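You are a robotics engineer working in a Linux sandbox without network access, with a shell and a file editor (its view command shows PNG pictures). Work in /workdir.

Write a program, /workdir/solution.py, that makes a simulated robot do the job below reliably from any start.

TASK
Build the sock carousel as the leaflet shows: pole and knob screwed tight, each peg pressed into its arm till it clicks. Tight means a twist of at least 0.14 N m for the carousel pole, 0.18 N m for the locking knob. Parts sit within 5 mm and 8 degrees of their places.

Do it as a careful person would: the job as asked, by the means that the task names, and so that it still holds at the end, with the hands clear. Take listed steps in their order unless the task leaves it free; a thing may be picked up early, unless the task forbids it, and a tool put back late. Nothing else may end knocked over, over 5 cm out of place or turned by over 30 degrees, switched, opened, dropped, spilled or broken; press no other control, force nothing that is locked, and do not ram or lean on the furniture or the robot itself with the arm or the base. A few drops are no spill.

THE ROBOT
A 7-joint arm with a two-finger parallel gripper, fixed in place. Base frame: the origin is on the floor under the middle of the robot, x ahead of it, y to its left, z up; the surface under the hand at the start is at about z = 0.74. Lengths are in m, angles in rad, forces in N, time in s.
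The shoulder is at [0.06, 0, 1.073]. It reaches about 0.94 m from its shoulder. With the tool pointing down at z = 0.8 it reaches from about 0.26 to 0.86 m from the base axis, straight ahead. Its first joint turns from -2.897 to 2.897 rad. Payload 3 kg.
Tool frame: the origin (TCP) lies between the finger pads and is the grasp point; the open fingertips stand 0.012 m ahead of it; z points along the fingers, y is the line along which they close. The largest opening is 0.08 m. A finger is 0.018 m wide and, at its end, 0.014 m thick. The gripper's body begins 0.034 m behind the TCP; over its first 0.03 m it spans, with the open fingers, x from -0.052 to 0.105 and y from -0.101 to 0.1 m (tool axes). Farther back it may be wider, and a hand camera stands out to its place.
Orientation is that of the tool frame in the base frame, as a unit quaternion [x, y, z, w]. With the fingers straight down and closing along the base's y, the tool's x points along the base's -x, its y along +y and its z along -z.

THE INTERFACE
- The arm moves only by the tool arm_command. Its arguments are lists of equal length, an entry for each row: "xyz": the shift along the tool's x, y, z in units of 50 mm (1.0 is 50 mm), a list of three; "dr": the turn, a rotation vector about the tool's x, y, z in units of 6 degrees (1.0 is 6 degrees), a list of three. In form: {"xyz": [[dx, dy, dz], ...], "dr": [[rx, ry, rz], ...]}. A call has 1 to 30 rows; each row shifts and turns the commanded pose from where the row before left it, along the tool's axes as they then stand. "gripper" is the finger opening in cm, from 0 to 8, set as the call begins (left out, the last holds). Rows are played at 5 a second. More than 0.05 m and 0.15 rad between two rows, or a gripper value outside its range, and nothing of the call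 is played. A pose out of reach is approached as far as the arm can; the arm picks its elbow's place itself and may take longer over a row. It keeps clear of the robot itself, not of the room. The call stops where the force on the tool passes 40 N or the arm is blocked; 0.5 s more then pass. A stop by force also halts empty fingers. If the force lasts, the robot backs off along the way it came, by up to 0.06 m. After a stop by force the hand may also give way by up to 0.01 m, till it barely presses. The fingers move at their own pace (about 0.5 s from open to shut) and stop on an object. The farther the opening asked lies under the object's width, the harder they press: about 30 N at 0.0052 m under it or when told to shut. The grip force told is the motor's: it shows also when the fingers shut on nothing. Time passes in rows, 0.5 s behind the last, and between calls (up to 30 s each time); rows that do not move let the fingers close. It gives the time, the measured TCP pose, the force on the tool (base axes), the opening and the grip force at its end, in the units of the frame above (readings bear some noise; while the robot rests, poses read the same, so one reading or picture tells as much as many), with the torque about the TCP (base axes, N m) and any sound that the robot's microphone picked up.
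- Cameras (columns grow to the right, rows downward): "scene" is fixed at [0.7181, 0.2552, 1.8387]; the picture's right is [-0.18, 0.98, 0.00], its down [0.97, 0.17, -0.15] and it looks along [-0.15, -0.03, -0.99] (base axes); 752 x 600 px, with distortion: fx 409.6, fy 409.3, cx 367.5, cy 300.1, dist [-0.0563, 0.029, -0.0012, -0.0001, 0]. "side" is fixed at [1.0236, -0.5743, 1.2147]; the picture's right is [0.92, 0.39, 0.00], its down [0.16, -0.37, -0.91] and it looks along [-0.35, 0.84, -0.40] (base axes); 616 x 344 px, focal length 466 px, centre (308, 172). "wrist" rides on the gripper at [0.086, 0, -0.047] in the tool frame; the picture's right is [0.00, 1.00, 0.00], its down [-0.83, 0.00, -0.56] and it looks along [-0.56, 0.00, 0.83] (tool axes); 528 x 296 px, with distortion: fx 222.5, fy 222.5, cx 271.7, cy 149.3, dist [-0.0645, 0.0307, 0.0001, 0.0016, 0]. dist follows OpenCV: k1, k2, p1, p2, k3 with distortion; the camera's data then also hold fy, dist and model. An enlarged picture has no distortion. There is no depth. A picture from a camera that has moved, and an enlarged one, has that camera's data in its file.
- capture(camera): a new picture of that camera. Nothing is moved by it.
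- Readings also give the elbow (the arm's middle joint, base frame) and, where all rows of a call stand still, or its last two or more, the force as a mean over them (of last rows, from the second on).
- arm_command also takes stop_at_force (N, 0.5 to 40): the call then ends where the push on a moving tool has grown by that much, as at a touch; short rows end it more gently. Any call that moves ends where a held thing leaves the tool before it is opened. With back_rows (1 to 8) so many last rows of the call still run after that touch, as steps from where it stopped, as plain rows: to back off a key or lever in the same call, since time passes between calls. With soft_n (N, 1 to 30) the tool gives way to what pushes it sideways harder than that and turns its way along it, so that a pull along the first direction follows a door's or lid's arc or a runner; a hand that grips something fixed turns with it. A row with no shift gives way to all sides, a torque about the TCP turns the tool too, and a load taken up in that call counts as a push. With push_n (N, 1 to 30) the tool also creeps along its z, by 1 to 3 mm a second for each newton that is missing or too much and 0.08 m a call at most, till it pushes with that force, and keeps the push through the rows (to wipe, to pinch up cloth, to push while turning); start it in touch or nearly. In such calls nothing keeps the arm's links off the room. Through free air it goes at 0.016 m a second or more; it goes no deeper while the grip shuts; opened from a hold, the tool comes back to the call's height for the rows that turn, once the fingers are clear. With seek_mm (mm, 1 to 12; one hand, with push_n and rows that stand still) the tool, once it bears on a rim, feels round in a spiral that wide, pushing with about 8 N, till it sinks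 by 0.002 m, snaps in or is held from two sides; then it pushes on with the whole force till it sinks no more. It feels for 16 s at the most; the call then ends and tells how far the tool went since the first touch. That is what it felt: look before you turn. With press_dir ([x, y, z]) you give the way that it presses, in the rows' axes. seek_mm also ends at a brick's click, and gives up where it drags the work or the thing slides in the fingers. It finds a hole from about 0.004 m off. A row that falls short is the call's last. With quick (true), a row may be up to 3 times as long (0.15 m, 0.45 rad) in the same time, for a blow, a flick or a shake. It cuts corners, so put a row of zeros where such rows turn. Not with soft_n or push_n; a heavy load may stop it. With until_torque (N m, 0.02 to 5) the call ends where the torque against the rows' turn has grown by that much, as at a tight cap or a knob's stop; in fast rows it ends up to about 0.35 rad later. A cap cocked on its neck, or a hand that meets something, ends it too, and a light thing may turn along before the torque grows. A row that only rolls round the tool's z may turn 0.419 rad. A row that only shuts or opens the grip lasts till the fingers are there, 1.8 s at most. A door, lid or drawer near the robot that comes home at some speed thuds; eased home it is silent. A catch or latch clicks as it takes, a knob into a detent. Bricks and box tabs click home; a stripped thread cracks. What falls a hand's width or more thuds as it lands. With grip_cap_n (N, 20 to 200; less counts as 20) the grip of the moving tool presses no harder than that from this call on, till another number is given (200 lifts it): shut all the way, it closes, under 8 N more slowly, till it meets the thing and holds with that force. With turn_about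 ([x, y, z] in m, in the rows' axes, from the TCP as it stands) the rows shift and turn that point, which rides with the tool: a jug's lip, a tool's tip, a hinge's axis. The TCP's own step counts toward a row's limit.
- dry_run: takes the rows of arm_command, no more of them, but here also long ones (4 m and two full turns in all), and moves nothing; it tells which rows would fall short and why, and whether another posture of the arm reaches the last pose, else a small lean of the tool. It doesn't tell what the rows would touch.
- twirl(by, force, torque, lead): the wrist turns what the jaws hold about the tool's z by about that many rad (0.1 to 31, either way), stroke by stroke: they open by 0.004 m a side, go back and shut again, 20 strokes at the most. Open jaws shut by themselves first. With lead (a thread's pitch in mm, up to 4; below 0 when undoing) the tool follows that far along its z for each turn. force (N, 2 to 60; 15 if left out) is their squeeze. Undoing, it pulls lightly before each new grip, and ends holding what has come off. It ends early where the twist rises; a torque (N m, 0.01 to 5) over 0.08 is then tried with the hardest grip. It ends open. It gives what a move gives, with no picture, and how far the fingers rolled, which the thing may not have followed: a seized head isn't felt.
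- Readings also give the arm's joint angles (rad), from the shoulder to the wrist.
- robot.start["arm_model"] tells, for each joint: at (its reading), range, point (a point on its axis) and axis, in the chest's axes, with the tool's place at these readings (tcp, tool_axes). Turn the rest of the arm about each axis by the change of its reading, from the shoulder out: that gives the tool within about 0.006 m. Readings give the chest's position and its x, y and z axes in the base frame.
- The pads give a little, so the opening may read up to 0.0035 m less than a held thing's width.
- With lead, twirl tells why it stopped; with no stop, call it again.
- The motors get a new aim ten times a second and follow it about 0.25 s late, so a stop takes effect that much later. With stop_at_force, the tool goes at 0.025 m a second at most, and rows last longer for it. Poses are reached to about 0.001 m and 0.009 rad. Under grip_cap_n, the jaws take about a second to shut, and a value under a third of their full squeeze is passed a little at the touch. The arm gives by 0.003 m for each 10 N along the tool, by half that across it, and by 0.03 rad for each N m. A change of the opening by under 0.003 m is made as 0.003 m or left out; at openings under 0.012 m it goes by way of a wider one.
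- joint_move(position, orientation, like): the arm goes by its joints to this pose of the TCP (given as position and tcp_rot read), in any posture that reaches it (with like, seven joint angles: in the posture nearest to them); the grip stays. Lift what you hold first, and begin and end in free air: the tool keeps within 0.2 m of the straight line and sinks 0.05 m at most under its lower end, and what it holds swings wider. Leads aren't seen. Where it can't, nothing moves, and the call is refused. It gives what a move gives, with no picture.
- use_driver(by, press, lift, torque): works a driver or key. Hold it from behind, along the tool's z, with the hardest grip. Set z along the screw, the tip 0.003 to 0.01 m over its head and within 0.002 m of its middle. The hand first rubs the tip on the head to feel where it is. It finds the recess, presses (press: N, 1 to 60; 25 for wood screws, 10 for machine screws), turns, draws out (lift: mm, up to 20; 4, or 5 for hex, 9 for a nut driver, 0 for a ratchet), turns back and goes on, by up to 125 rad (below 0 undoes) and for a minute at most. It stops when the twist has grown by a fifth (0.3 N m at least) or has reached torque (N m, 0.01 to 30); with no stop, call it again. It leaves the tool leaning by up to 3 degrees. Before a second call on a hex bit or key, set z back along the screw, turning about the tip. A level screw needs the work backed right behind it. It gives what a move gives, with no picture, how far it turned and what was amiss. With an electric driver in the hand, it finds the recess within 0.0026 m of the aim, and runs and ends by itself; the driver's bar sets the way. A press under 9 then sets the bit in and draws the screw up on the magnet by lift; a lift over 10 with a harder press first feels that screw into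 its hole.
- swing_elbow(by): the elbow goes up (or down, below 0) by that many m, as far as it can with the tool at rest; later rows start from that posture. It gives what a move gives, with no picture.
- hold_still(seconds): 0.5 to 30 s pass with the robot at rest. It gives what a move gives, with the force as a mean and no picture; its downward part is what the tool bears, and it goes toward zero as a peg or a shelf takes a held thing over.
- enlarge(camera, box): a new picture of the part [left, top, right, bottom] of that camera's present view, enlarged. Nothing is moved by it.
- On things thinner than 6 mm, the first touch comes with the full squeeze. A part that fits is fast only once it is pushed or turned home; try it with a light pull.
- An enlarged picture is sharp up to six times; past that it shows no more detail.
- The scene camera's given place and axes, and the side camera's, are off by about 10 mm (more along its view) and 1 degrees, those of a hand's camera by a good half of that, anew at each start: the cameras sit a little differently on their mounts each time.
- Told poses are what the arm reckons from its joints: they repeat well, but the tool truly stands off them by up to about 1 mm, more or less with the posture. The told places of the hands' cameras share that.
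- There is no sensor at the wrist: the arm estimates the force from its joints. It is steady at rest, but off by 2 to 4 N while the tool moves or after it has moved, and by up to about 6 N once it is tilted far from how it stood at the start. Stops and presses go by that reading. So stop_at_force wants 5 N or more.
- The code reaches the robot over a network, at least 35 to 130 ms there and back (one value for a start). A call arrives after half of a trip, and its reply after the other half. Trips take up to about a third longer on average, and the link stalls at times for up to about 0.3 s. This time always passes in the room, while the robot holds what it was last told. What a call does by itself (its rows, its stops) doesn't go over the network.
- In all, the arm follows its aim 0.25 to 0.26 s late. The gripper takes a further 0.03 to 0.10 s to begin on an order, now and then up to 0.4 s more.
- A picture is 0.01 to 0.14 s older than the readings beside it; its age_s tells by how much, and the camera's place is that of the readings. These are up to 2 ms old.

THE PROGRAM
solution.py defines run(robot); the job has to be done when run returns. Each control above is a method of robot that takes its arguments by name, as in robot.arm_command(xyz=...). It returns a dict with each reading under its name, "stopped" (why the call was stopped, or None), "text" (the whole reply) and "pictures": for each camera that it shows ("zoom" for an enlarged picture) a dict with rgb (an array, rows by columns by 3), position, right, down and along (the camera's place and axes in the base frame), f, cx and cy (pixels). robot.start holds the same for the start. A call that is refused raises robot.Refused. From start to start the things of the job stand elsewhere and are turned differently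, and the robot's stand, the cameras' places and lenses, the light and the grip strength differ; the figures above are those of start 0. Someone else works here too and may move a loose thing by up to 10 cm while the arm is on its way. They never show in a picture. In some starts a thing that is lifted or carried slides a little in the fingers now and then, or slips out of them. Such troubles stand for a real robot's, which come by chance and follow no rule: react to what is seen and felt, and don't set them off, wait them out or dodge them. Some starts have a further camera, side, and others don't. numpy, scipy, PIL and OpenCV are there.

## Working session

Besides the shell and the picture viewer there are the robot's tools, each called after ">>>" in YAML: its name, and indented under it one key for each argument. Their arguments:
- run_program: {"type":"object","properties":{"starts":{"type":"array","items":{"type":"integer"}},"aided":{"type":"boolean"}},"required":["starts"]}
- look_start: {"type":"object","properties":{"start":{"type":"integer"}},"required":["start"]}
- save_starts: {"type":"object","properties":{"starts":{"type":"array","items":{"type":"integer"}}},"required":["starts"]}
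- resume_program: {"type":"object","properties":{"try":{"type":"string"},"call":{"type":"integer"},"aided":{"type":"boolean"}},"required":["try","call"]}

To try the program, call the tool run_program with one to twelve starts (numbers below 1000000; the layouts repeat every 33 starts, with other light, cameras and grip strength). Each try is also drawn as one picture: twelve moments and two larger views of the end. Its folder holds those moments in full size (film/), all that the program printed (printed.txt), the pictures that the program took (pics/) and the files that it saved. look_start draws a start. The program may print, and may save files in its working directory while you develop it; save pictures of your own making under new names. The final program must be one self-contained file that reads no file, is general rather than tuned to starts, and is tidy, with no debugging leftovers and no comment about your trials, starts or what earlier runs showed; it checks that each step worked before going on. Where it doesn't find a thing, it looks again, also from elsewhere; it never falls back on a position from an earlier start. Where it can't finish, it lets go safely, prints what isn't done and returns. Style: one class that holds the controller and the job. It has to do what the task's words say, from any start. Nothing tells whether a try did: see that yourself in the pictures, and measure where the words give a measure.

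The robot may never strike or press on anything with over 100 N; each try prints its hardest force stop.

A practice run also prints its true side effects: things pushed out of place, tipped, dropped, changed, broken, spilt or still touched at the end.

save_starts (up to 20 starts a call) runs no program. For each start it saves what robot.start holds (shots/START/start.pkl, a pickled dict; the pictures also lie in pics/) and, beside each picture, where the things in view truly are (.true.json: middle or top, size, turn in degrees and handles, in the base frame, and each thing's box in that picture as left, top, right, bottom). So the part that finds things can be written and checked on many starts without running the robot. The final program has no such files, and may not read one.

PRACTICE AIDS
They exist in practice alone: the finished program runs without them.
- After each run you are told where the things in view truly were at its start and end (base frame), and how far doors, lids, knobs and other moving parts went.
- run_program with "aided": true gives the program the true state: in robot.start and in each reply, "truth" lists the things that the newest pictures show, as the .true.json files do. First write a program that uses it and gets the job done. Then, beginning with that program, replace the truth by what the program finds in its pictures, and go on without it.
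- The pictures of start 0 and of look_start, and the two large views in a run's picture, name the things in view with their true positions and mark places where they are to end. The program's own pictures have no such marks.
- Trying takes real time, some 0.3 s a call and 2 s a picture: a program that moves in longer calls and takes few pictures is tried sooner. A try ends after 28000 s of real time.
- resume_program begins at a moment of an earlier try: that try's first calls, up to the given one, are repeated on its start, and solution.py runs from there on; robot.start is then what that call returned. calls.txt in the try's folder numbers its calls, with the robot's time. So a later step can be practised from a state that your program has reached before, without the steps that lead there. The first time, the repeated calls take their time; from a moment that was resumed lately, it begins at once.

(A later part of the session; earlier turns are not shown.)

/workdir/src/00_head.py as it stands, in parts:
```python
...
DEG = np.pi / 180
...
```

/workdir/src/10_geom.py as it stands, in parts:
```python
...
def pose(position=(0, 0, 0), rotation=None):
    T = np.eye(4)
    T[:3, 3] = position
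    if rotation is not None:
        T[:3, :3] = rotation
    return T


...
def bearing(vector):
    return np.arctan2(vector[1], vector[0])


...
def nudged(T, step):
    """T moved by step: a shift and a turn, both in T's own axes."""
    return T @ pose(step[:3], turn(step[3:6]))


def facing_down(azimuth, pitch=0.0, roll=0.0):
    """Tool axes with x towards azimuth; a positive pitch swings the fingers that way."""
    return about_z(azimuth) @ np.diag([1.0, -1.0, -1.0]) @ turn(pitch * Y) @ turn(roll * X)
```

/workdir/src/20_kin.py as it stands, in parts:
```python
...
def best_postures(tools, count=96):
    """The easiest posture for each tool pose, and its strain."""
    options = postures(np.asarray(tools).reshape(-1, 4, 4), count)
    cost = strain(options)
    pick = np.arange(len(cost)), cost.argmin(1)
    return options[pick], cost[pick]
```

```bash
cd /workdir; cat src/30_shapes.py src/40_vision.py
```

```text
# ---------------------------------------------------------------- shapes (given in mm, kept in m)

def circle(radius, z, centre=(0, 0), count=40):
    a = np.arange(count) * 2 * np.pi / count
    return np.stack([centre[0] + radius * np.cos(a), centre[1] + radius * np.sin(a), np.full(count, z)], 1)


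def lathe(*profile, centre=(0, 0), count=40):
    return np.vstack([circle(radius, z, centre, count) for radius, z in profile])


def block(x, y, z):
    return np.array(list(itertools.product(x, y, z)), float)


def rim(points, closed=True):
    """Sharp edges round a face that looks up, the face lying to the left of their way."""
    points = np.array(points, float)
    edges = np.stack([points, np.roll(points, -1, 0)], 1)
    return edges if closed else edges[:-1]


def make_shape(colour, solids, rims=(), outlined=True, spacing=3.0):
    """A body as a union of convex solids, with a cloud of points on its surface."""
    pieces, cloud = [], []
    for points in solids:
        hull = ConvexHull(points * MM)
        faces = np.unique(hull.equations.round(6), axis=0)
        corners = hull.points[hull.vertices]
        middle = corners.mean(0)
        pieces.append(Record(corners=corners, faces=faces, middle=middle,
                             radius=np.linalg.norm(corners - middle, axis=1).max()))
        for a, b, c in hull.points[hull.simplices]:
            n = int(max(np.linalg.norm(e) for e in (a - b, b - c, c - a)) / (0.7 * spacing * MM)) + 1
            i, j = np.triu_indices(n + 1)
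            cloud.append(a + np.outer(i / n, b - a) + np.outer(1 - j / n, c - a))
    cloud = np.vstack(cloud)
    cloud = cloud[np.unique(np.floor(cloud / (spacing * MM)), axis=0, return_index=True)[1]]
    return Record(colour=colour, pieces=pieces, cloud=cloud, outlined=outlined,
                  corners=np.vstack([piece.corners for piece in pieces]),
                  rims=np.vstack(rims) * MM if len(rims) else np.zeros((0, 2, 3)))


def hub_shape():
    top = []
    slot = [(31.78, -3.76), (25.1, -3.76), (25.1, -7.25), (14.6, -7.25), (14.6, 7.25), (25.1, 7.25), (25.1, 3.76)]
    arc = [(32 * np.cos(a), 32 * np.sin(a)) for a in np.linspace(6.75, 65.25, 13)[:-1] * DEG]
    for k in range(5):
        top += [about_z(k * 72 * DEG) @ (x, y, 27) for x, y in slot + arc]
    return make_shape('blue', [lathe((32, 0), (32, 27)), lathe((12, 27), (12, 39), (11, 40))],
                      [rim(top), rim(circle(6.22, 40)[::-1]), rim(circle(11.05, 40))], outlined=False)


def arm_shape():
    """The arm's origin lies on the hub's axis, level with the arm's underside."""
    ring = circle(13.6, 10, (RING_RADIUS / MM, 0))
    web = np.vstack([block((24.7, 49.5), (-3.5, 3.5), (0, 22)), block((125,), (-3.5, 3.5), (0, 10))])
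    side = [(24.7, 6.9, 22), (24.7, 3.5, 22), (49.5, 3.5, 22), (124, 3.5, 10.2)]
    top = side[::-1] + [(15, 6.9, 22), (15, -6.9, 22)] + [(x, -y, z) for x, y, z in side]
    return make_shape('white', [block((15, 24.7), (-6.9, 6.9), (0, 22)), web, np.vstack([ring, ring * (1, 1, 0)])],
                      [rim(top, False), rim(np.roll(ring, -22, 0)[:37], False),
                       rim(circle(8, 10, (RING_RADIUS / MM, 0))[::-1])], outlined=False)


def finger_solids(opening, side):
    """One finger in the tool's axes, for an opening in mm."""
    tip = block((-8.8, 8.8), (0, 14), (-6, 12))
    pad = block((-8.8, 8.8), (0, 9), (-16, -6))
    shank = np.vstack([block((-10.5, 10.5), (7, 15), (-6,)), block((-10.5, 10.5), (13, 26.5), (-24, -35))])
    return [(points + (0, opening / 2, 0)) * (1, side, 1) for points in (tip, pad, shank)]


RING_RADIUS = 137.4 * MM
SHAPES = {
    'foot': make_shape('white', [lathe((80, 0), (80, 10), (78, 12), (20, 20), count=90), lathe((19, 20), (14.1, 30)),
                                 lathe((4, 30), (4, 41), (3, 42))], [rim(circle(14.1, 30)), rim(circle(3, 42))], spacing=5),
    'pole': make_shape('white', [lathe((13, 0), (13, 16), (11, 19)), lathe((11, 19), (11, 111)),
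                                 lathe((11, 111), (16, 117), (16, 121.3)), lathe((6, 121.3), (6, 161.3)),
                                 lathe((4, 161.3), (4, 171), (3, 172))]),
    'hub': hub_shape(),
    'arm': arm_shape(),
    'knob': make_shape('pink', [lathe((29, 0), (29, 3)), lathe((18.3, 3), (18.3, 25.5), (16.6, 28), (9, 30.8), (1, 31.7))]),
    'peg': make_shape('pink', [lathe((11, 46.5), (11, 55.8), (10.3, 57), (6, 59.4), (1, 60)), lathe((7.6, 35.5), (7.6, 46.5)),
                               np.vstack([block((-5.8, 5.8), (-4, 4), (10.6, 35.5)), block((-3.6, 3.6), (-4, 4), (0,))])]),
}


# ---------------------------------------------------------------- pictures

def make_view(picture):
    """A picture as a pinhole view, with the pose that the robot tells for its camera."""
    rgb = np.ascontiguousarray(picture['rgb'])
    f, cx, cy = picture['f'], picture['cx'] - 0.5, picture['cy'] - 0.5
    if picture.get('dist') is not None:
        K = np.array([[f, 0, cx], [0, picture.get('fy', f), cy], [0, 0, 1]])
        rgb = cv2.undistort(rgb, K, np.array(picture['dist'], float), None, np.array([[f, 0, cx], [0, f, cy], [0, 0, 1]]))
    u, _, vt = np.linalg.svd(np.array([picture['right'], picture['down'], picture['along']]).T)
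    return Record(rgb=rgb, smooth=cv2.GaussianBlur(rgb.astype(np.float32), (0, 0), 0.8), f=f, centre=np.array([cx, cy]),
                  size=np.array(rgb.shape[1::-1]), told=pose(picture['position'], u @ vt))


def pixels(view, points):
    """Where points, given in the camera's axes, show in the picture."""
    return view.f * points[..., :2] / np.maximum(points[..., 2:], 1e-3) + view.centre


def rays(view, where):
    """The directions, in the camera's axes, in which pixels look."""
    xy = (np.asarray(where, float) - view.centre) / view.f
    return np.concatenate([xy, np.ones(xy.shape[:-1] + (1,))], -1)


def sample(image, where):
    where = where.astype(np.float32)
    return cv2.remap(image, where[..., 0], where[..., 1], cv2.INTER_LINEAR, borderMode=cv2.BORDER_REPLICATE)


def tint(rgb, colour):
    """How strongly colours lean towards pink, blue or green, whatever their brightness."""
    r, g, b = np.moveaxis(np.asarray(rgb, np.float32), -1, 0)
    lean = {'pink': r - g, 'blue': b - r, 'green': g - (r + b) / 2}[colour]
    return lean / (r + g + b + 30)


def first_hit(shape, T, directions):
    """How far along each ray from the origin the shape at pose T is met (infinite for a miss)."""
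    eye = inverse(T)[:3, 3]
    directions = directions @ T[:3, :3]
    units = unit(directions)
    nearest = np.full(len(directions), np.inf)
    for piece in shape.pieces:
        near = np.linalg.norm(np.cross(units, piece.middle - eye), axis=1) < piece.radius
        if near.any():
            height = piece.faces[:, :3] @ eye + piece.faces[:, 3]
            rate = directions[near] @ piece.faces[:, :3].T
            t = -height / np.where(np.abs(rate) < 1e-12, 1e-12, rate)
            enter = np.where(rate < 0, t, -np.inf).max(1)
            leave = np.where(rate >= 0, t, np.inf).min(1)
            nearest[near] = np.minimum(nearest[near], np.where((enter < leave) & (leave > 0), enter, np.inf))
    return nearest


def spread_along(edges, view, T, step):
    """Points every step pixels along edges, with the picture's normals to the right of their way."""
    ends = pixels(view, apply(T, edges))
    way = ends[:, 1] - ends[:, 0]
    lengths = np.minimum(np.linalg.norm(way, axis=1), 3000) + 1e-9
    total = np.cumsum(lengths)
    at = np.arange(step / 2, total[-1], step)
    k = np.searchsorted(total, at)
    part = 1 - (total[k] - at) / lengths[k]
    return edges[k, 0] + part[:, None] * (edges[k, 1] - edges[k, 0]), unit(way[k]) @ np.array([[0, 1], [-1, 0]])


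def expected_edges(shape, T, view, others=(), step=5):
    """Points of the shape (at T in the camera's axes) where the picture should show an edge."""
    points, normals, sharp = [np.zeros((0, 3))], [np.zeros((0, 2))], [np.zeros(0, bool)]
    face_on = inverse(T)[2, 3] > shape.corners[:, 2].max() and len(shape.rims)
    if face_on:
        p, n = spread_along(shape.rims, view, T, step)
        free = first_hit(shape, T, apply(T, p)) > 0.985
        points, normals, sharp = [p[free]], [n[free]], [np.ones(free.sum(), bool)]
    if shape.outlined or not face_on:
        for piece in shape.pieces:
            flat = pixels(view, apply(T, piece.corners)).astype(np.float32)
            loop = piece.corners[cv2.convexHull(flat, clockwise=True, returnPoints=False)[:, 0]]
            p, n = spread_along(rim(loop), view, T, step)
            free = np.isinf(first_hit(shape, T, rays(view, pixels(view, apply(T, p)) + 2 * n)))
            points, normals, sharp = points + [p[free]], normals + [n[free]], sharp + [np.zeros(free.sum(), bool)]
    points, normals, sharp = np.vstack(points), np.vstack(normals), np.concatenate(sharp)
    seen = apply(T, points)
    where = pixels(view, seen)
    keep = np.all((where > 4) & (where < view.size - 5), axis=1) & (seen[:, 2] > 0.02)
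    for other, at in others:
        for offset in (-3, 3):
            if keep.any():
                depth = first_hit(other, at, rays(view, where[keep] + offset * normals[keep]))
                alike = other.colour == shape.colour != 'white'
                keep[keep] = np.isinf(depth) if alike else depth > seen[keep, 2]
    return points[keep], normals[keep], sharp[keep]


def edge_profiles(view, where, normals, sharp, colour, reach):
    """How much the picture looks like the expected edge at each pixel's step along the normals."""
    steps = np.arange(-reach - 3, reach + 4)
    line = where[:, None] + steps[None, :, None] * normals[:, None]
    along = 1.2 * normals[:, None, ::-1] * (1, -1)
    colours = sum(sample(view.smooth, line + k * along) for k in (-1, 0, 1)) / 3
    light = colours.mean(-1)
    slope = np.linalg.norm(colours[:, 4:-2] - colours[:, 2:-4], axis=-1)
    wide = np.linalg.norm(colours[:, 6:] - colours[:, :-6], axis=-1)
    strength = np.maximum(slope - 0.3 * wide, 0) / (light[:, 3:-3] + 40)
    strength = strength / (strength + 0.04)
    darker = np.clip(0.3 + 8 * (light[:, :-6] - light[:, 6:]) / (light[:, 3:-3] + 40), 0, 1)
    if colour == 'white':
        gate = np.where(sharp[:, None], np.maximum(darker, 0.4), 1.0)
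    elif colour == 'black':
        gate = 1 - darker
    else:
        lean = tint(colours, colour)
        paler = np.clip((lean[:, :-6] - lean[:, 6:]) / 0.08, 0, 1)
        gate = np.where(sharp[:, None], np.maximum(darker, paler), paler)
    inside = np.all((line[:, 3:-3] > 1) & (line[:, 3:-3] < view.size - 2), axis=-1)
    return strength * gate * inside, slope


def nearest_edges(strength, slope, expected, width):
    """For each profile the offset of the best edge near the expected offset, and its strength."""
    reach = strength.shape[1] // 2
    peak = (slope[:, 1:-1] >= slope[:, :-2]) & (slope[:, 1:-1] > slope[:, 2:])
    offsets = np.arange(-reach + 1, reach)
    score = strength[:, 1:-1] * peak * np.exp(-0.5 * ((offsets - expected[:, None]) / width) ** 2)
    k = score.argmax(1) + 1
    rows = np.arange(len(k))
    a, b, c = slope[rows, k - 1], slope[rows, k], slope[rows, k + 1]
    fine = np.clip(0.5 * (a - c) / np.minimum(a - 2 * b + c, -1e-6), -0.5, 0.5)
    return k - reach + fine, np.where(score.max(1) > 0.02, strength[rows, k], 0)


def align(sightings, place, sigma, reach, start=None):
    """Finds the parameters at which shapes best fit the edges in their views.

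    sightings: (shape, view, things that may hide it) each; place(parameters): each shape's pose in its
    camera's axes; sigma: how far each parameter may be from zero; reach: how far edges are sought, in m.
    """
    sigma = np.asarray(sigma, float)
    x = np.zeros(len(sigma)) if start is None else start / sigma
    chance = np.random.default_rng(0)
    result = Record(values=x * sigma, match=0.0, matches=np.zeros(len(sightings)), count=0, error=sigma)
    for level, span in enumerate((reach, reach / 3, 0, 0)):
        poses = place(x * sigma)
        varied = [place((x + 0.01 * e) * sigma) for e in np.eye(len(x))]
        sets = []
        for k, (shape, view, others) in enumerate(sightings):
            points, normals, sharp = expected_edges(shape, poses[k], view, others)
            if len(points):
                seen = apply(poses[k], points)
                where = pixels(view, seen)
                scale = view.f / np.median(seen[:, 2])
                steps = int(np.clip(span * scale, 0, 120)) + 5
                J = np.stack([((pixels(view, apply(v[k], points)) - where) * normals).sum(1) / 0.01 for v in varied], 1)
                strength, slope = edge_profiles(view, where, normals, sharp, shape.colour, steps)
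                sets.append(Record(k=k, J=J, strength=strength, slope=slope, steps=steps,
                                   slack=np.hypot(0.7, 0.12 * MM * scale)))
        if not sets:
            return result
        dx = vote(sets, x, chance) if span else np.zeros(len(x))
        for width in (3, 2, 1.5, 1.5):
            H, g = np.eye(len(x)), -x
            for s in sets:
                offset, s.found = nearest_edges(s.strength, s.slope, s.J @ dx, 1.5 * width * s.slack)
                s.miss = (offset - s.J @ dx) / s.slack
                weight = 0.2 * s.found / (1 + (s.miss / width) ** 2) ** 2 / s.slack ** 2
                H, g = H + s.J.T @ (weight[:, None] * s.J), g + s.J.T @ (weight * offset)
            dx = np.linalg.solve(H, g)
        x = x + dx
    good = [(np.abs(s.miss) < 2) & (s.found > 0.25) for s in sets]
    for s, hits in zip(sets, good):
        result.matches[s.k] = hits.mean()
    result.values, result.error = x * sigma, np.sqrt(np.diag(np.linalg.inv(H))) * sigma
    result.match, result.count = np.concatenate(good).mean(), sum(map(len, good))
    return result


def vote(sets, x, chance):
    """The step in the parameters that lays the most points on edges, by a narrowing random search."""
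    every = max(1, sum(len(s.J) for s in sets) // 300)
    stiffness = np.eye(len(x)) + sum((s.J / s.steps).T @ (s.J / s.steps) for s in sets) * 5 / sum(len(s.J) for s in sets)
    scatter = np.linalg.cholesky(np.linalg.inv(stiffness)).T
    best = np.zeros((1, len(x)))
    for size in (1.0, 0.5, 0.25, 0.12, 0.06):
        trials = np.vstack([best, best[chance.integers(len(best), size=500)]
                            + size * chance.normal(size=(500, len(x))) @ scatter])
        score, count = np.zeros(len(trials)), 0
        for s in sets:
            blur = max(1, int(0.12 * size * s.steps))
            strength = cv2.dilate(s.strength[::every].astype(np.float32), np.ones((1, 2 * blur - 1), np.uint8))
            strength = cv2.blur(strength, (2 * blur + 1, 1))
            at = np.rint(s.J[::every] @ trials.T).astype(int) + s.steps
            inside = (at >= 0) & (at <= 2 * s.steps)
            score += (np.take_along_axis(strength, np.clip(at, 0, 2 * s.steps), 1) * inside).sum(0)
            count += len(strength)
        best = trials[np.argsort(0.004 * ((x + trials) ** 2).sum(1) - score / count)[:12]]
    return best[0]
```

```bash
cd /workdir; cat x/ctl.py; cat x/e5.py; cat mk.sh lib.py show.py
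```

```text
import pickle,time
np.set_printoptions(precision=4,suppress=True,linewidth=170)
class C:
    def __init__(self,robot):
        self.robot=robot;self.note(robot.start if 'position' in robot.start else robot.hold_still(seconds=.5));self.aim=self.tool.copy();self.log=[]
        self.fix=np.eye(4);self.pics=robot.start.get('pictures')
        self.mount=pose([.0863,-.0003,-.0466],np.array([[0,1,0],[-.8269,0,-.5623],[-.5623,0,.8269]]).T)
        self.wide=Record(f=222.5,centre=np.array([271.7,149.3]),size=np.array([528,296]))
    def note(self,r):
        self.last=r;self.tool=pose(r['position'],Rotation.from_quat(r['tcp_rot']).as_matrix());self.q=np.array(r['joint angles'])
        if r.get('stopped'): self.aim=self.tool.copy()
        return r
    def say(self,what):
        r=self.last;known=('time_s','position','tcp_rot','wrist_','opening','grasp_force','joint','elbow','chest')
        print(what,'t',r['time_s'],'p',np.array(r['position'])*1e3,'F',r['wrist_force'],'M',r['wrist_torque'],'o',r['opening'],r['grasp_force'],'|',[l for l in r['text'].split('\n') if not l.startswith(known)])
    def cmd(self,xyz=((0,0,0),),dr=None,**k):
        return self.note(self.robot.arm_command(xyz=[list(map(float,v)) for v in xyz],dr=[[0,0,0]]*len(xyz) if dr is None else [list(map(float,v)) for v in dr],**k))
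    def move(self,T,step=.04,ang=.12,**k):
        d=T[:3,3]-self.aim[:3,3];w=turn_between(self.aim,T);n=max(1,int(np.ceil(max(np.linalg.norm(d)/step,np.linalg.norm(w)/ang))))
        xyz=[(self.aim[:3,:3]@turn(w*i/n)).T@d/n/.05 for i in range(n)];dr=[w/n/(6*DEG)]*n;self.aim=T.copy()
        for i in range(0,n,30):
            if self.cmd(xyz[i:i+30],dr[i:i+30],**k)['stopped']: break
        return self.last
    def jump(self,T):
        q,c=best_postures(T,200);assert np.isfinite(c[0]),'no ik'
        self.aim=T.copy();return self.note(self.robot.joint_move(position=T[:3,3].tolist(),orientation=Rotation.from_matrix(T[:3,:3]).as_quat().tolist(),like=q[0].tolist()))
    def grip(self,mm,**k): return self.cmd(gripper=mm/10,**k)
    def zoom(self,P,half,name=''):
        d=apply(inverse(self.tool@self.mount@self.fix),P);v=self.wide;c=pixels(v,d);h=np.clip(v.f*half/d[2]*v.size/v.size[1],v.size/12,v.size/2);c=np.clip(c,h,v.size-h)
        r=self.robot.enlarge(camera='wrist',box=[int(a) for a in(*(c-h),*(c+h))]);pic=r['pictures']['zoom']
        self.log.append(dict(name=name,pic=pic,T=self.tool,opening=self.last['opening'],fix=self.fix,truth=r.get('truth')));self.truth=r.get('truth')
        return make_view(pic)
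    def side(self,P,half,name='',cam='side'):
        p=self.pics[cam];v=make_view(p);d=apply(inverse(v.told),P);c=pixels(v,d);h=np.clip(v.f*half/d[2]*v.size/v.size[1],v.size/12,v.size/2);c=np.clip(c,h,v.size-h)
        r=self.robot.enlarge(camera=cam,box=[int(a) for a in(*(c-h),*(c+h))]);self.truth=r.get('truth')
        self.log.append(dict(name=name,pic=r['pictures']['zoom'],T=self.tool,truth=r.get('truth')))
    def tr(self,name): return [t for t in self.truth if name in t['name']]
    def look(self,P,az,dist=.2,pitch=0):
        R=facing_down(az,pitch);cam=pose((0,0,0),R)@self.mount;self.jump(pose(P-cam[:3,2]*dist-cam[:3,3],R))
    def fingers(self,view):
        o=self.last['opening']/MM;return [(make_shape('black',finger_solids(o,1)+finger_solids(o,-1),spacing=50),inverse(self.mount@self.fix))]
    def measure(self,kind,T,view,sigma,reach=.004,others=()):
        cam=inverse(view.told@self.fix);oth=self.fingers(view)+[(SHAPES[k],cam@t) for k,t in others]
        r=align([(SHAPES[kind],view,oth)],lambda x:[cam@nudged(T,x)],sigma,reach)
        print('  fit',kind,'match %.2f n %d'%(r.match,r.count),r.values*1e3,'+-',r.error*1e3)
        T=nudged(T,r.values);self.log[-1].setdefault('fits',[]).append((kind,cam@T));return T
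    def calibrate(self,foot):
        az=bearing(foot[:3,3]);V=[]
        for a in(180,300,60):
            self.jump(pose(foot[:3,3]+.17*Z,facing_down(az+a*DEG)));V.append(self.zoom(foot[:3,3]+.02*Z,.085,'cal'))
        S=[(SHAPES['foot'],v,()) for v in V];place=lambda x:[inverse(nudged(v.told,x[:6]))@shifted(foot,[x[6],x[7],0]) for v in V]
        r=align(S,place,[.005]*3+[.008]*3+[.01,.01],.015);r=align(S,place,[.005]*3+[.008]*3+[.01,.01],.002,r.values);print('cal',r)
        self.fix=nudged(np.eye(4),r.values[:6]);return shifted(foot,[*r.values[6:],0])
    def save(self): pickle.dump(self.log,open('log.pkl','wb'))
def run(robot):
    c=C(robot)
    try: job(c)
    finally: c.save()
def job(c):
    c.pics=pickle.load(open('/workdir/shots/16/start.pkl','rb'))['pictures'];c.fix=nudged(np.eye(4),[0.0033,0.0052,0.0073,-0.0071,-0.0036,-0.0025])
    F=np.array([.449,.384,.74]);c.side(F+.1*Z,.11);az=bearing(F)+np.pi
    def st(w):
        t=c.last['truth'];g=lambda n:[a for a in t if n in a['name']][0]
        print(w,'Mz',c.last['wrist_torque'][2],'F',c.last['wrist_force'],'pole',g('pole')['yaw'],'foot',g('foot')['yaw'],'rel',g('pole')['yaw']-g('foot')['yaw'],g('foot')['centre'],c.last['stopped'])
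    c.grip(0);c.cmd([(0,0,0)]*3,[(0,0,3.2)]*3);st('roll');c.grip(50);c.aim=c.tool.copy();c.move(shifted(c.aim,.06*Z))
    R=facing_down(az,-55*DEG);G=pose(F+.128*Z,R)
    c.jump(nudged(G,[0,0,-.05,0,0,0]));foot=c.measure('foot',pose(F),c.zoom(F+.05*Z,.1,'tilt'),[.002,.002,.0002,1e-4,1e-4,1e-4]);F=foot[:3,3];print(F)
    G=pose(F+.128*Z,R);c.move(G,stop_at_force=8);c.grip(0);c.say('grip');c.side(F+.1*Z,.11,'grip')
    def spin(a): c.move(pose(c.aim[:3,3],about_z(a*DEG)@c.aim[:3,:3]))
    for i in range(14): spin(-2);st('cw')
    for i in range(10): spin(2);st('ccw')
    for i in range(10): spin(-2);st('cw')
    c.grip(50);c.move(nudged(c.aim,[0,0,-.05,0,0,0]));c.move(shifted(c.aim,.08*Z));st('end')
    # hub
    hub=pose([.736,.283,.744],about_z(16*DEG));a2=bearing(hub[:3,3])+np.pi
    c.jump(pose(hub[:3,3]+.17*Z,facing_down(a2)));c.move(shifted(c.aim,-.05*Z));hub=c.measure('hub',hub,c.zoom(hub[:3,3]+.02*Z,.045,'hub'),[.003,.003,.0005,.002,.002,.03])
    c.move(pose(hub[:3,3]+.041*Z,facing_down(a2)),stop_at_force=10);c.grip(0);c.say('grip');held=inverse(c.tool)@hub
    c.move(shifted(c.aim,.22*Z));c.jump(pose(F+(.202+.041+.015)*Z,facing_down(az)))
    v=c.zoom(c.tool[:3,3]-.06*Z,.075,'hubhover');H=c.measure('hub',c.tool@held,v,[.001,.001,.001,.01,.01,.02]);held=inverse(c.tool)@H;print(held)
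    P=c.measure('pole',pose(F+.03*Z),v,[.003,.003,.0003,1e-4,1e-4,1e-4],others=[('hub',H)]);print(P[:3,3])
    T=pose(P[:3,3]+.176*Z,H[:3,:3]);T[:3,:3]=least_turn(T[:3,2],Z)@T[:3,:3];c.move(T@inverse(held));c.say('pre')
    c.move(shifted(c.aim,-.06*Z),step=.005,stop_at_force=8);c.say('touch');print((c.tool@held)[:3,3]-P[:3,3])
    c.grip(45);c.move(shifted(c.aim,.07*Z));c.side(F+.15*Z,.06,'hubon');print(c.tr('hub'))
    hub=c.measure('hub',pose(P[:3,3]+.1213*Z,T[:3,:3]),c.zoom(P[:3,3]+.14*Z,.045,'hubon'),[.002,.002,.001,.002,.002,.1]);print(hub)
    pickle.dump((F,hub),open('state.pkl','wb'))
#!/bin/bash
cd /workdir; cat src/[0-4]*.py x/ctl.py "$@" > solution.py
import glob,pickle,json,time,sys
for _f in sorted(glob.glob('/workdir/src/[0-4]*.py')): exec(compile(open(_f).read(),_f,'exec'))
np.set_printoptions(precision=4,suppress=True,linewidth=170)
def draw(view,items,scale=1,label=''):
    im=cv2.resize(view.rgb,None,fx=scale,fy=scale,interpolation=cv2.INTER_CUBIC)
    for it in items:
        shape,T=it[:2]
        p,n,s=expected_edges(shape,T,view,it[2] if len(it)>2 else ())
        for w in pixels(view,apply(T,p)): cv2.circle(im,tuple(np.rint(((w+.5)*scale-.5)*16).astype(int)),12,(255,255,0) if shape.colour!='white' else (255,0,0),-1,cv2.LINE_AA,4)
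    cv2.putText(im,label,(3,14),0,.5,(0,255,255),1)
    return im
def sheet(ims,cols,out='/workdir/v/a.png'):
    h=max(i.shape[0] for i in ims);w=max(i.shape[1] for i in ims);M=np.zeros((h*((len(ims)+cols-1)//cols),w*cols,3),np.uint8)
    for k,i in enumerate(ims): M[k//cols*h:k//cols*h+i.shape[0],k%cols*w:k%cols*w+i.shape[1]]=i
    cv2.imwrite(out,M[...,::-1])
from lib import *
import re
L=pickle.load(open(sys.argv[1],'rb'));ims=[]
for i,e in enumerate(L):
    if re.search(sys.argv[2],f"{i} {e['name']}"):
        im=draw(make_view(e['pic']),[(SHAPES[k],T) for k,T in e.get('fits',[])],float(sys.argv[4]) if len(sys.argv)>4 else 1,f"{i} {e['name']}");ims.append(im)
sheet(ims,int(sys.argv[3]))
```

View /workdir/start0/pics/000_scene.png

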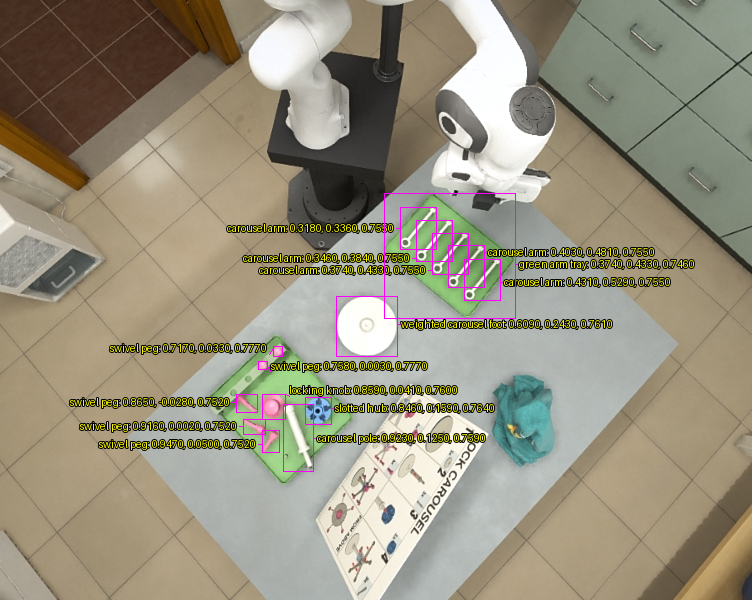

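```bash
cd /workdir; cat runs/008_start16/printed.txt | tail -20; cat runs/008_start16/calls.txt | tail -12; cat ortho.py; python -c "
import json;print(json.dumps(json.load(open('shots/0/pics/000_scene.true.json')))[:4500])"
```

```text
Traceback (most recent call last):
  File "solution.py", line 506, in run
    try: job(c)
         ~~~^^^
  File "solution.py", line 516, in job
    c.jump(nudged(G,[0,0,-.05,0,0,0]));foot=c.measure('foot',pose(F),c.zoom(F+.05*Z,.1,'tilt'),[.002,.002,.0002,1e-4,1e-4,1e-4]);F=foot[:3,3];print(F)
    ~~~~~~^^^^^^^^^^^^^^^^^^^^^^^^^^^^
  File "solution.py", line 475, in jump
    self.aim=T.copy();return self.note(self.robot.joint_move(position=T[:3,3].tolist(),orientation=Rotation.from_matrix(T[:3,:3]).as_quat().tolist(),like=q[0].tolist()))
                                       ~~~~~~~~~~~~~~~~~~~~~^^^^^^^^^^^^^^^^^^^^^^^^^^^^^^^^^^^^^^^^^^^^^^^^^^^^^^^^^^^^^^^^^^^^^^^^^^^^^^^^^^^^^^^^^^^^^^^^^^^^^^^^^^^^
Refused: it found no way there; nothing moved
19 47.0 s arm_command
20 48.6 s hold_still
21 48.7 s enlarge
22 95.7 s twirl
23 95.8 s enlarge
24 143.7 s twirl
25 143.8 s enlarge
26 143.9 s enlarge
27 145.0 s arm_command
28 146.3 s arm_command
29 147.3 s arm_command
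30 148.4 s arm_command
import json,pickle,sys,numpy as np,glob,cv2
def proj(p,P):
    d=P-np.array(p['position']); x=d@np.array(p['right']);y=d@np.array(p['down']);z=d@np.array(p['along'])
    x=x/z;y=y/z
    if p.get('dist') is not None:
        k1,k2,p1,p2,k3=p['dist'];r2=x*x+y*y;g=1+k1*r2+k2*r2*r2+k3*r2**3
        x,y=x*g+2*p1*x*y+p2*(r2+2*x*x),y*g+p1*(r2+2*y*y)+2*p2*x*y
    return np.stack([p['f']*x+p['cx'],p.get('fy',p['f'])*y+p['cy']],-1)
def things(s):
    th={}
    for f in glob.glob(f'shots/{s}/pics/*.true.json'):
        for t in json.load(open(f))['things']: th[(t['name'],tuple(t['centre']))]=t
    return list(th.values())
if __name__=='__main__':
  ims=[]
  for s in map(int,sys.argv[2:]):
    st=pickle.load(open(f'shots/{s}/start.pkl','rb'));p=st['pictures']['scene'];th=things(s)
    c=np.mean([t['centre'] for t in th if t['name'] in('swivel peg','carousel pole','slotted hub')],0)
    a=np.arctan2(c[1],c[0]);f=np.array([np.cos(a),np.sin(a),0]);r=np.array([np.sin(a),-np.cos(a),0]);c[2]=.755
    n=400;u,v=np.meshgrid(np.arange(n)-n/2,np.arange(n)-n/2)
    P=c+u[...,None]*r*.0012-v[...,None]*f*.0012
    q=proj(p,P).astype(np.float32)
    im=cv2.remap(p['rgb'],q[...,0],q[...,1],cv2.INTER_CUBIC)
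    for R in(.8,.86,.92):
        cv2.circle(im,(n//2,int(n/2+np.hypot(*c[:2])/.0012)),int(R/.0012),(255,255,0) if R==.86 else (120,120,0),1)
    cv2.putText(im,str(s),(5,25),0,.9,(255,0,0),2);ims.append(im)
  while len(ims)%5: ims.append(ims[0]*0)
  cv2.imwrite(sys.argv[1],np.vstack([np.hstack(ims[i:i+5]) for i in range(0,len(ims),5)])[...,::-1])
{"time_s": 0.0, "things": [{"name": "weighted carousel foot", "centre": [0.609, 0.243, 0.761], "size": [0.16, 0.16, 0.042], "yaw": -83.0, "tilt": 0, "foot_top_z": [0.74, 0.782], "box": [336, 296, 397, 356]}, {"name": "slotted hub", "centre": [0.846, 0.159, 0.764], "size": [0.064, 0.064, 0.04], "yaw": 114.0, "tilt": 0, "foot_top_z": [0.744, 0.784], "box": [305, 397, 331, 424]}, {"name": "carousel arm", "centre": [0.318, 0.336, 0.755], "size": [0.136, 0.026, 0.022], "yaw": -30.0, "tilt": 0, "foot_top_z": [0.744, 0.766], "box": [400, 207, 436, 249]}, {"name": "carousel arm", "centre": [0.346, 0.384, 0.755], "size": [0.136, 0.026, 0.022], "yaw": -30.0, "tilt": 0, "foot_top_z": [0.744, 0.766], "box": [416, 220, 452, 261]}, {"name": "carousel arm", "centre": [0.374, 0.433, 0.755], "size": [0.136, 0.026, 0.022], "yaw": -30.0, "tilt": 0, "foot_top_z": [0.744, 0.766], "box": [432, 233, 468, 274]}, {"name": "carousel arm", "centre": [0.403, 0.481, 0.755], "size": [0.136, 0.026, 0.022], "yaw": -30.0, "tilt": 0, "foot_top_z": [0.744, 0.766], "box": [448, 245, 484, 287]}, {"name": "carousel arm", "centre": [0.431, 0.529, 0.755], "size": [0.136, 0.026, 0.022], "yaw": -30.0, "tilt": 0, "foot_top_z": [0.744, 0.766], "box": [464, 259, 500, 300]}, {"name": "carousel pole", "centre": [0.923, 0.125, 0.759], "size": [0.032, 0.032, 0.172], "yaw": -148.0, "tilt": 88, "foot_top_z": [0.74, 0.778], "box": [283, 404, 313, 471]}, {"name": "locking knob",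 "centre": [0.859, 0.041, 0.76], "size": [0.058, 0.058, 0.032], "yaw": -36.0, "tilt": 0, "foot_top_z": [0.744, 0.776], "box": [262, 394, 285, 419]}, {"name": "swivel peg", "centre": [0.717, 0.033, 0.777], "size": [0.022, 0.022, 0.06], "yaw": -36.0, "tilt": 0, "foot_top_z": [0.747, 0.807], "box": [273, 346, 282, 356]}, {"name": "swivel peg", "centre": [0.758, 0.003, 0.777], "size": [0.022, 0.022, 0.06], "yaw": -36.0, "tilt": 0, "foot_top_z": [0.747, 0.807], "box": [258, 361, 267, 369]}, {"name": "swivel peg", "centre": [0.916, 0.002, 0.752], "size": [0.022, 0.022, 0.06], "yaw": -105.0, "tilt": 82, "foot_top_z": [0.737, 0.768], "box": [243, 419, 265, 434]}, {"name": "swivel peg", "centre": [0.865, -0.028, 0.752], "size": [0.022, 0.022, 0.06], "yaw": 61.0, "tilt": 82, "foot_top_z": [0.737, 0.768], "box": [236, 394, 257, 412]}, {"name": "swivel peg", "centre": [0.947, 0.05, 0.752], "size": [0.022, 0.022, 0.06], "yaw": -22.0, "tilt": 82, "foot_top_z": [0.737, 0.768], "box": [262, 430, 279, 452]}, {"name": "green arm tray", "centre": [0.374, 0.433, 0.746], "size": [0.22, 0.3, 0.012], "yaw": -30.0, "tilt": 0, "foot_top_z": [0.74, 0.752], "box": [384, 193, 515, 318]}]}
```

```bash
cd /workdir; cat > t.py <<'E'
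from lib import *
F=np.array([.449,.384,.74]);az=bearing(F)+np.pi
for da in (0,45,90,135,180,-45,-90,-135):
  for p in (-55,55):
    G=nudged(pose(F+.128*Z,facing_down(az+da*DEG,p*DEG)),[0,0,-.05,0,0,0])
    print(da,p,*best_postures(G,200))
E
python t.py; tail -5 runs/008_start16/../007_start16/printed.txt | cut -c1-200
```

```text
0 -55 [[ 2.5269  1.4283 -1.3331  2.6003  2.6473  0.7901 -1.289 ]] [3.0466]
0 55 [[0.744  1.0857 0.0244 0.8503 0.0323 2.1643 0.0632]] [0.0304]
45 -55 [[ 0.7453  0.1708 -0.1546  2.4687  1.8342  0.7476 -2.526 ]] [0.5124]
45 55 [[ 1.0124  0.8563 -0.0371  1.2845 -0.408   1.8634 -0.4547]] [0.0264]
90 -55 [[ 0.4493  0.4337 -0.0054  2.0496  0.9915  1.2429 -2.4685]] [0.1475]
90 55 [[ 1.2272  0.4979 -0.1291  1.948  -0.8367  1.3024 -0.6848]] [0.1184]
135 -55 [[ 0.5347  0.7902  0.0046  1.4064  0.5024  1.7773 -2.6411]] [0.0379]
135 55 [[ 0.4933  0.2335  0.5307  2.4239 -1.6854  0.9168 -0.656 ]] [0.5391]
180 -55 [[ 0.7359  1.0859  0.0409  0.8503  0.0218  2.1641 -3.0726]] [0.0313]
180 55 [[ 2.509   1.3633 -1.3381  2.5926  2.6507  0.7599  1.7893]] [3.085]
-45 -55 [[ 2.4435  1.1281 -1.2033  2.5273  0.6773  0.0737  0.955 ]] [1.5166]
-45 55 [[0.4837 0.7909 0.0737 1.4099 0.4658 1.7624 0.5235]] [0.038]
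-90 -55 [[ 2.2012  1.1334 -1.2343  2.0038  0.1681  1.0257  1.7893]] [1.5323]
-90 55 [[0.3227 0.436  0.1315 2.0549 0.9465 1.2042 0.6961]] [0.1465]
-135 -55 [[ 0.6554  0.9304  0.5048  1.2523 -0.7151  1.9982 -3.4178]] [0.4779]
-135 55 [[ 0.616   0.1692 -0.0237  2.4673  1.8276  0.7287  0.6098]] [0.5012]
back q7 46.5 Mz -0.34 F [-1.7, 2.1, 0.8] pole -9.0 foot 44.0 [0.443, 0.386, 0.761] None
back q7 42.1 Mz -0.4 F [-2.7, 3.1, 1.1] pole -9.0 foot 44.0 [0.442, 0.385, 0.761] None
back q7 37.8 Mz -0.43 F [-4.4, 3.8, 0.6] pole -8.0 foot 45.0 [0.442, 0.385, 0.761] None
lift q7 37.2 Mz -0.08 F [-1.5, 0.3, -13.4] pole -7.0 foot 45.0 [0.445, 0.381, 0.781] None
lift t 177.0 p [448.5 384.6 941.9] F [-1.5, 0.3, -13.4] M [-0.04, 0.0, -0.08] o 0.0117 30.9 | ['mean force: [-1.54, 0.32, -13.4]']
```

```bash
cd /workdir; sed -i 's/R=facing_down(az,-55\*DEG)/R=facing_down(az-60*DEG,55*DEG)/' x/e5.py; ./mk.sh x/e5.py
```

```text
(no output)
```

>>> resume_program:
  try: "005_start16"
  call: 25
  aided: true

```text
start 16: the program ran to its end; ended at 205 s after 61 calls; force stops 0; side effects: none; picture: runs/009_start16/film.png
truly, at the start (base frame, m): weighted carousel foot middle [0.45, 0.385, 0.761], turned 40.0 degrees; slotted hub middle [0.736, 0.283, 0.764], turned 16.0 degrees; carousel arm middle [0.104, 0.447, 0.755], turned -45.0 degrees; carousel arm middle [0.143, 0.487, 0.755], turned -45.0 degrees; carousel arm middle [0.183, 0.526, 0.755], turned -45.0 degrees; carousel arm middle [0.223, 0.566, 0.755], turned -45.0 degrees; carousel arm middle [0.262, 0.605, 0.755], turned -45.0 degrees; carousel pole middle [0.806, 0.201, 0.83], turned -44.0 degrees; locking knob middle [0.705, 0.187, 0.76], turned -147.0 degrees; swivel peg middle [0.542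, 0.17, 0.777], turned -44.0 degrees; swivel peg middle [0.578, 0.136, 0.777], turned -44.0 degrees; swivel peg middle [0.789, 0.119, 0.759], turned 48.0 degrees; swivel peg middle [0.789, 0.066, 0.749], turned -30.0 degrees; swivel peg middle [0.672, 0.079, 0.752], turned 81.0 degrees; green arm tray middle [0.183, 0.526, 0.746], turned -45.0 degrees
truly, at the end (base frame, m): weighted carousel foot middle [0.45, 0.384, 0.761], turned 40.0 degrees; slotted hub middle [0.45, 0.384, 0.91], turned 36.0 degrees; carousel arm middle [0.104, 0.447, 0.755], turned -45.0 degrees; carousel arm middle [0.143, 0.487, 0.755], turned -45.0 degrees; carousel arm middle [0.183, 0.526, 0.755], turned -45.0 degrees; carousel arm middle [0.223, 0.566, 0.755], turned -45.0 degrees; carousel arm middle [0.262, 0.605, 0.755], turned -45.0 degrees; carousel pole middle [0.45, 0.384, 0.856], turned -16.0 degrees; locking knob middle [0.705, 0.187, 0.76], turned -147.0 degrees; swivel peg middle [0.542, 0.17, 0.777], turned -44.0 degrees; swivel peg middle [0.578, 0.136, 0.777], turned -44.0 degrees; swivel peg middle [0.789, 0.119, 0.759], turned 48.0 degrees; swivel peg middle [0.789, 0.066, 0.749], turned -30.0 degrees; swivel peg middle [0.672, 0.079, 0.752], turned 81.0 degrees; green arm tray middle [0.183, 0.526, 0.746], turned -45.0 degrees; green peg tray middle [0.686, 0.177, 0.767], turned -44.0 degrees
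85, 0.761] None
ccw Mz -0.14 F [2.1, 0.4, 0.3] pole 2.0 foot 40.0 rel -38.0 [0.45, 0.385, 0.761] None
cw Mz 0.22 F [1.6, -2.0, 0.0] pole 1.0 foot 40.0 rel -39.0 [0.45, 0.385, 0.761] None
cw Mz 0.07 F [2.7, -2.4, 0.1] pole -1.0 foot 40.0 rel -41.0 [0.45, 0.385, 0.761] None
cw Mz 0.04 F [2.3, -1.2, -0.6] pole -3.0 foot 40.0 rel -43.0 [0.45, 0.385, 0.761] None
cw Mz 0.05 F [2.7, -3.8, -0.7] pole -5.0 foot 40.0 rel -45.0 [0.45, 0.385, 0.761] None
cw Mz 0.03 F [2.1, -2.6, -0.6] pole -7.0 foot 40.0 rel -47.0 [0.45, 0.384, 0.761] None
cw Mz 0.09 F [3.5, -3.2, -0.2] pole -9.0 foot 40.0 rel -49.0 [0.45, 0.384, 0.761] None
cw Mz -0.04 F [-0.4, -5.6, -0.6] pole -11.0 foot 40.0 rel -51.0 [0.45, 0.384, 0.761] None
cw Mz 0.09 F [0.6, -4.9, -0.3] pole -13.0 foot 40.0 rel -53.0 [0.45, 0.384, 0.761] None
cw Mz 0.18 F [1.6, -3.7, -1.0] pole -15.0 foot 40.0 rel -55.0 [0.45, 0.384, 0.761] None
cw Mz 0.15 F [1.7, -3.1, -0.5] pole -16.0 foot 40.0 rel -56.0 [0.45, 0.384, 0.761] None
end Mz -0.1 F [-1.1, -2.2, -2.6] pole -16.0 foot 40.0 rel -56.0 [0.45, 0.384, 0.761] None
  fit hub match 0.98 n 333 [-0.5464  0.1987  1.5908  0.2478 -0.8049  5.6913] +- [0.1456 0.0737 0.2231 1.8806 1.8581 2.5743]
grip t 194.5 p [735.1 282.7 786.8] F [-0.9, -0.2, 2.3] M [-0.18, 0.01, 0.01] o 0.023 31.3 | ['mean force: [-0.91, -0.08, 2.33]']
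  fit hub match 0.85 n 151 [-0.2755 -0.3431  0.0693  1.7046  1.0569  1.1701] +- [0.4064 0.234  0.2065 6.4376 6.845  7.1104]
[[-0.9968 -0.08   -0.0024 -0.    ]
 [-0.08    0.9968 -0.0004 -0.0002]
 [ 0.0024 -0.0002 -1.      0.0411]
 [ 0.      0.      0.      1.    ]]
  fit pole match 0.82 n 40 [-0.7857 -0.0525  0.007  -0.0002  0.0002 -0.    ] +- [0.5174 0.4853 0.299  0.1    0.1    0.1   ]
[0.4492 0.3841 0.77  ]
pre t 199.7 p [448.7 384.  986.6] F [-1.0, 1.0, 2.2] M [-0.08, 0.02, 0.02] o 0.023 30.8 | []
touch t 203.0 p [449.3 383.6 932.8] F [-2.7, -0.6, 1.9] M [0.07, -0.07, 0.17] o 0.023 31.4 | ["stopped in row 12: the force on the tool changed by as much as was asked; the commanded pose now lies on the row's line, as far along as the tool got"]
[ 0.0002 -0.0007  0.1217]
[{'name': 'slotted hub', 'centre': [0.45, 0.384, 0.91], 'size': [0.064, 0.064, 0.04], 'yaw': 36.0, 'tilt': 0, 'foot_top_z': [0.89, 0.93]}]
  fit hub match 0.98 n 330 [ 0.0629 -0.256   0.9551  0.2109 -0.5052 -2.5331] +- [0.1594 0.0752 0.2369 1.8831 1.8689 2.6969]
[[ 0.8129 -0.5824 -0.0003  0.4494]
 [ 0.5824  0.8129 -0.0005  0.384 ]
 [ 0.0005  0.0002  1.      0.8922]
 [ 0.      0.      0.      1.    ]]
```

```bash
cd /workdir; head -30 runs/009_start16/printed.txt | cut -c1-200; python show.py runs/009_start16/log.pkl . 3; tail -3 runs/009_start16/calls.txt
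```

```text
roll Mz 0.1 F [-0.6, -0.7, 0.6] pole -6.0 foot 40.0 rel -46.0 [0.449, 0.384, 0.761] None
  fit foot match 0.76 n 127 [ 0.976   0.1885 -0.0446 -0.0001 -0.0001  0.    ] +- [0.1916 0.2123 0.1842 0.1    0.1    0.1   ]
[0.45   0.3842 0.74  ]
grip t 154.0 p [449.8 383.6 868. ] F [-1.6, -3.8, 1.1] M [0.22, 0.07, -0.01] o 0.0211 30.7 | ['mean force: [-1.44, -3.33, 1.14]']
cw Mz 0.11 F [-1.5, -3.9, -0.2] pole -8.0 foot 40.0 rel -48.0 [0.449, 0.384, 0.761] None
cw Mz 0.14 F [-1.0, -5.3, 0.6] pole -10.0 foot 40.0 rel -50.0 [0.449, 0.384, 0.761] None
cw Mz 0.19 F [-0.5, -5.5, -1.2] pole -12.0 foot 40.0 rel -52.0 [0.449, 0.384, 0.761] None
cw Mz 0.18 F [-0.5, -4.0, 0.4] pole -14.0 foot 40.0 rel -54.0 [0.449, 0.384, 0.761] None
cw Mz 0.03 F [-2.8, -5.9, 0.1] pole -16.0 foot 40.0 rel -56.0 [0.449, 0.384, 0.761] None
cw Mz 0.38 F [-1.9, -5.4, -0.5] pole -17.0 foot 40.0 rel -57.0 [0.449, 0.384, 0.761] None
cw Mz 0.43 F [-1.3, -3.9, 0.6] pole -17.0 foot 39.0 rel -56.0 [0.449, 0.384, 0.761] None
cw Mz 0.36 F [-3.0, -3.8, -1.0] pole -17.0 foot 39.0 rel -56.0 [0.449, 0.384, 0.761] None
cw Mz 0.27 F [-5.2, -5.2, -0.1] pole -17.0 foot 39.0 rel -56.0 [0.449, 0.384, 0.761] None
cw Mz 0.2 F [-2.9, -5.6, 0.6] pole -17.0 foot 39.0 rel -56.0 [0.449, 0.384, 0.761] None
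cw Mz 0.31 F [-3.1, -6.5, 0.4] pole -17.0 foot 39.0 rel -56.0 [0.449, 0.384, 0.761] None
cw Mz 0.22 F [-0.6, -5.0, 0.1] pole -17.0 foot 39.0 rel -56.0 [0.449, 0.384, 0.761] None
cw Mz 0.23 F [-2.1, -5.5, 0.5] pole -17.0 foot 39.0 rel -56.0 [0.449, 0.384, 0.761] None
cw Mz 0.3 F [-2.4, -6.7, 0.2] pole -17.0 foot 39.0 rel -56.0 [0.449, 0.384, 0.761] None
ccw Mz -0.16 F [1.1, -4.7, -0.1] pole -16.0 foot 40.0 rel -56.0 [0.45, 0.385, 0.761] None
ccw Mz -0.3 F [0.8, -2.0, 0.0] pole -14.0 foot 40.0 rel -54.0 [0.45, 0.385, 0.761] None
ccw Mz -0.35 F [0.9, -1.5, 1.6] pole -12.0 foot 40.0 rel -52.0 [0.45, 0.385, 0.761] None
ccw Mz -0.23 F [1.5, -0.6, 1.6] pole -10.0 foot 40.0 rel -50.0 [0.45, 0.385, 0.761] None
ccw Mz -0.34 F [1.0, -2.9, 0.0] pole -8.0 foot 40.0 rel -48.0 [0.45, 0.385, 0.761] None
ccw Mz -0.24 F [2.1, -1.7, -0.5] pole -6.0 foot 40.0 rel -46.0 [0.45, 0.385, 0.761] None
ccw Mz -0.21 F [2.6, -0.9, -0.8] pole -4.0 foot 40.0 rel -44.0 [0.45, 0.385, 0.761] None
ccw Mz -0.31 F [1.8, -2.1, -0.9] pole -2.0 foot 40.0 rel -42.0 [0.45, 0.385, 0.761] None
ccw Mz -0.31 F [2.2, -1.9, -0.4] pole 0.0 foot 40.0 rel -40.0 [0.45, 0.385, 0.761] None
ccw Mz -0.14 F [2.1, 0.4, 0.3] pole 2.0 foot 40.0 rel -38.0 [0.45, 0.385, 0.761] None
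cw Mz 0.22 F [1.6, -2.0, 0.0] pole 1.0 foot 40.0 rel -39.0 [0.45, 0.385, 0.761] None
cw Mz 0.07 F [2.7, -2.4, 0.1] pole -1.0 foot 40.0 rel -41.0 [0.45, 0.385, 0.761] None
84 205.1 s arm_command
85 205.2 s enlarge
86 205.3 s enlarge
```

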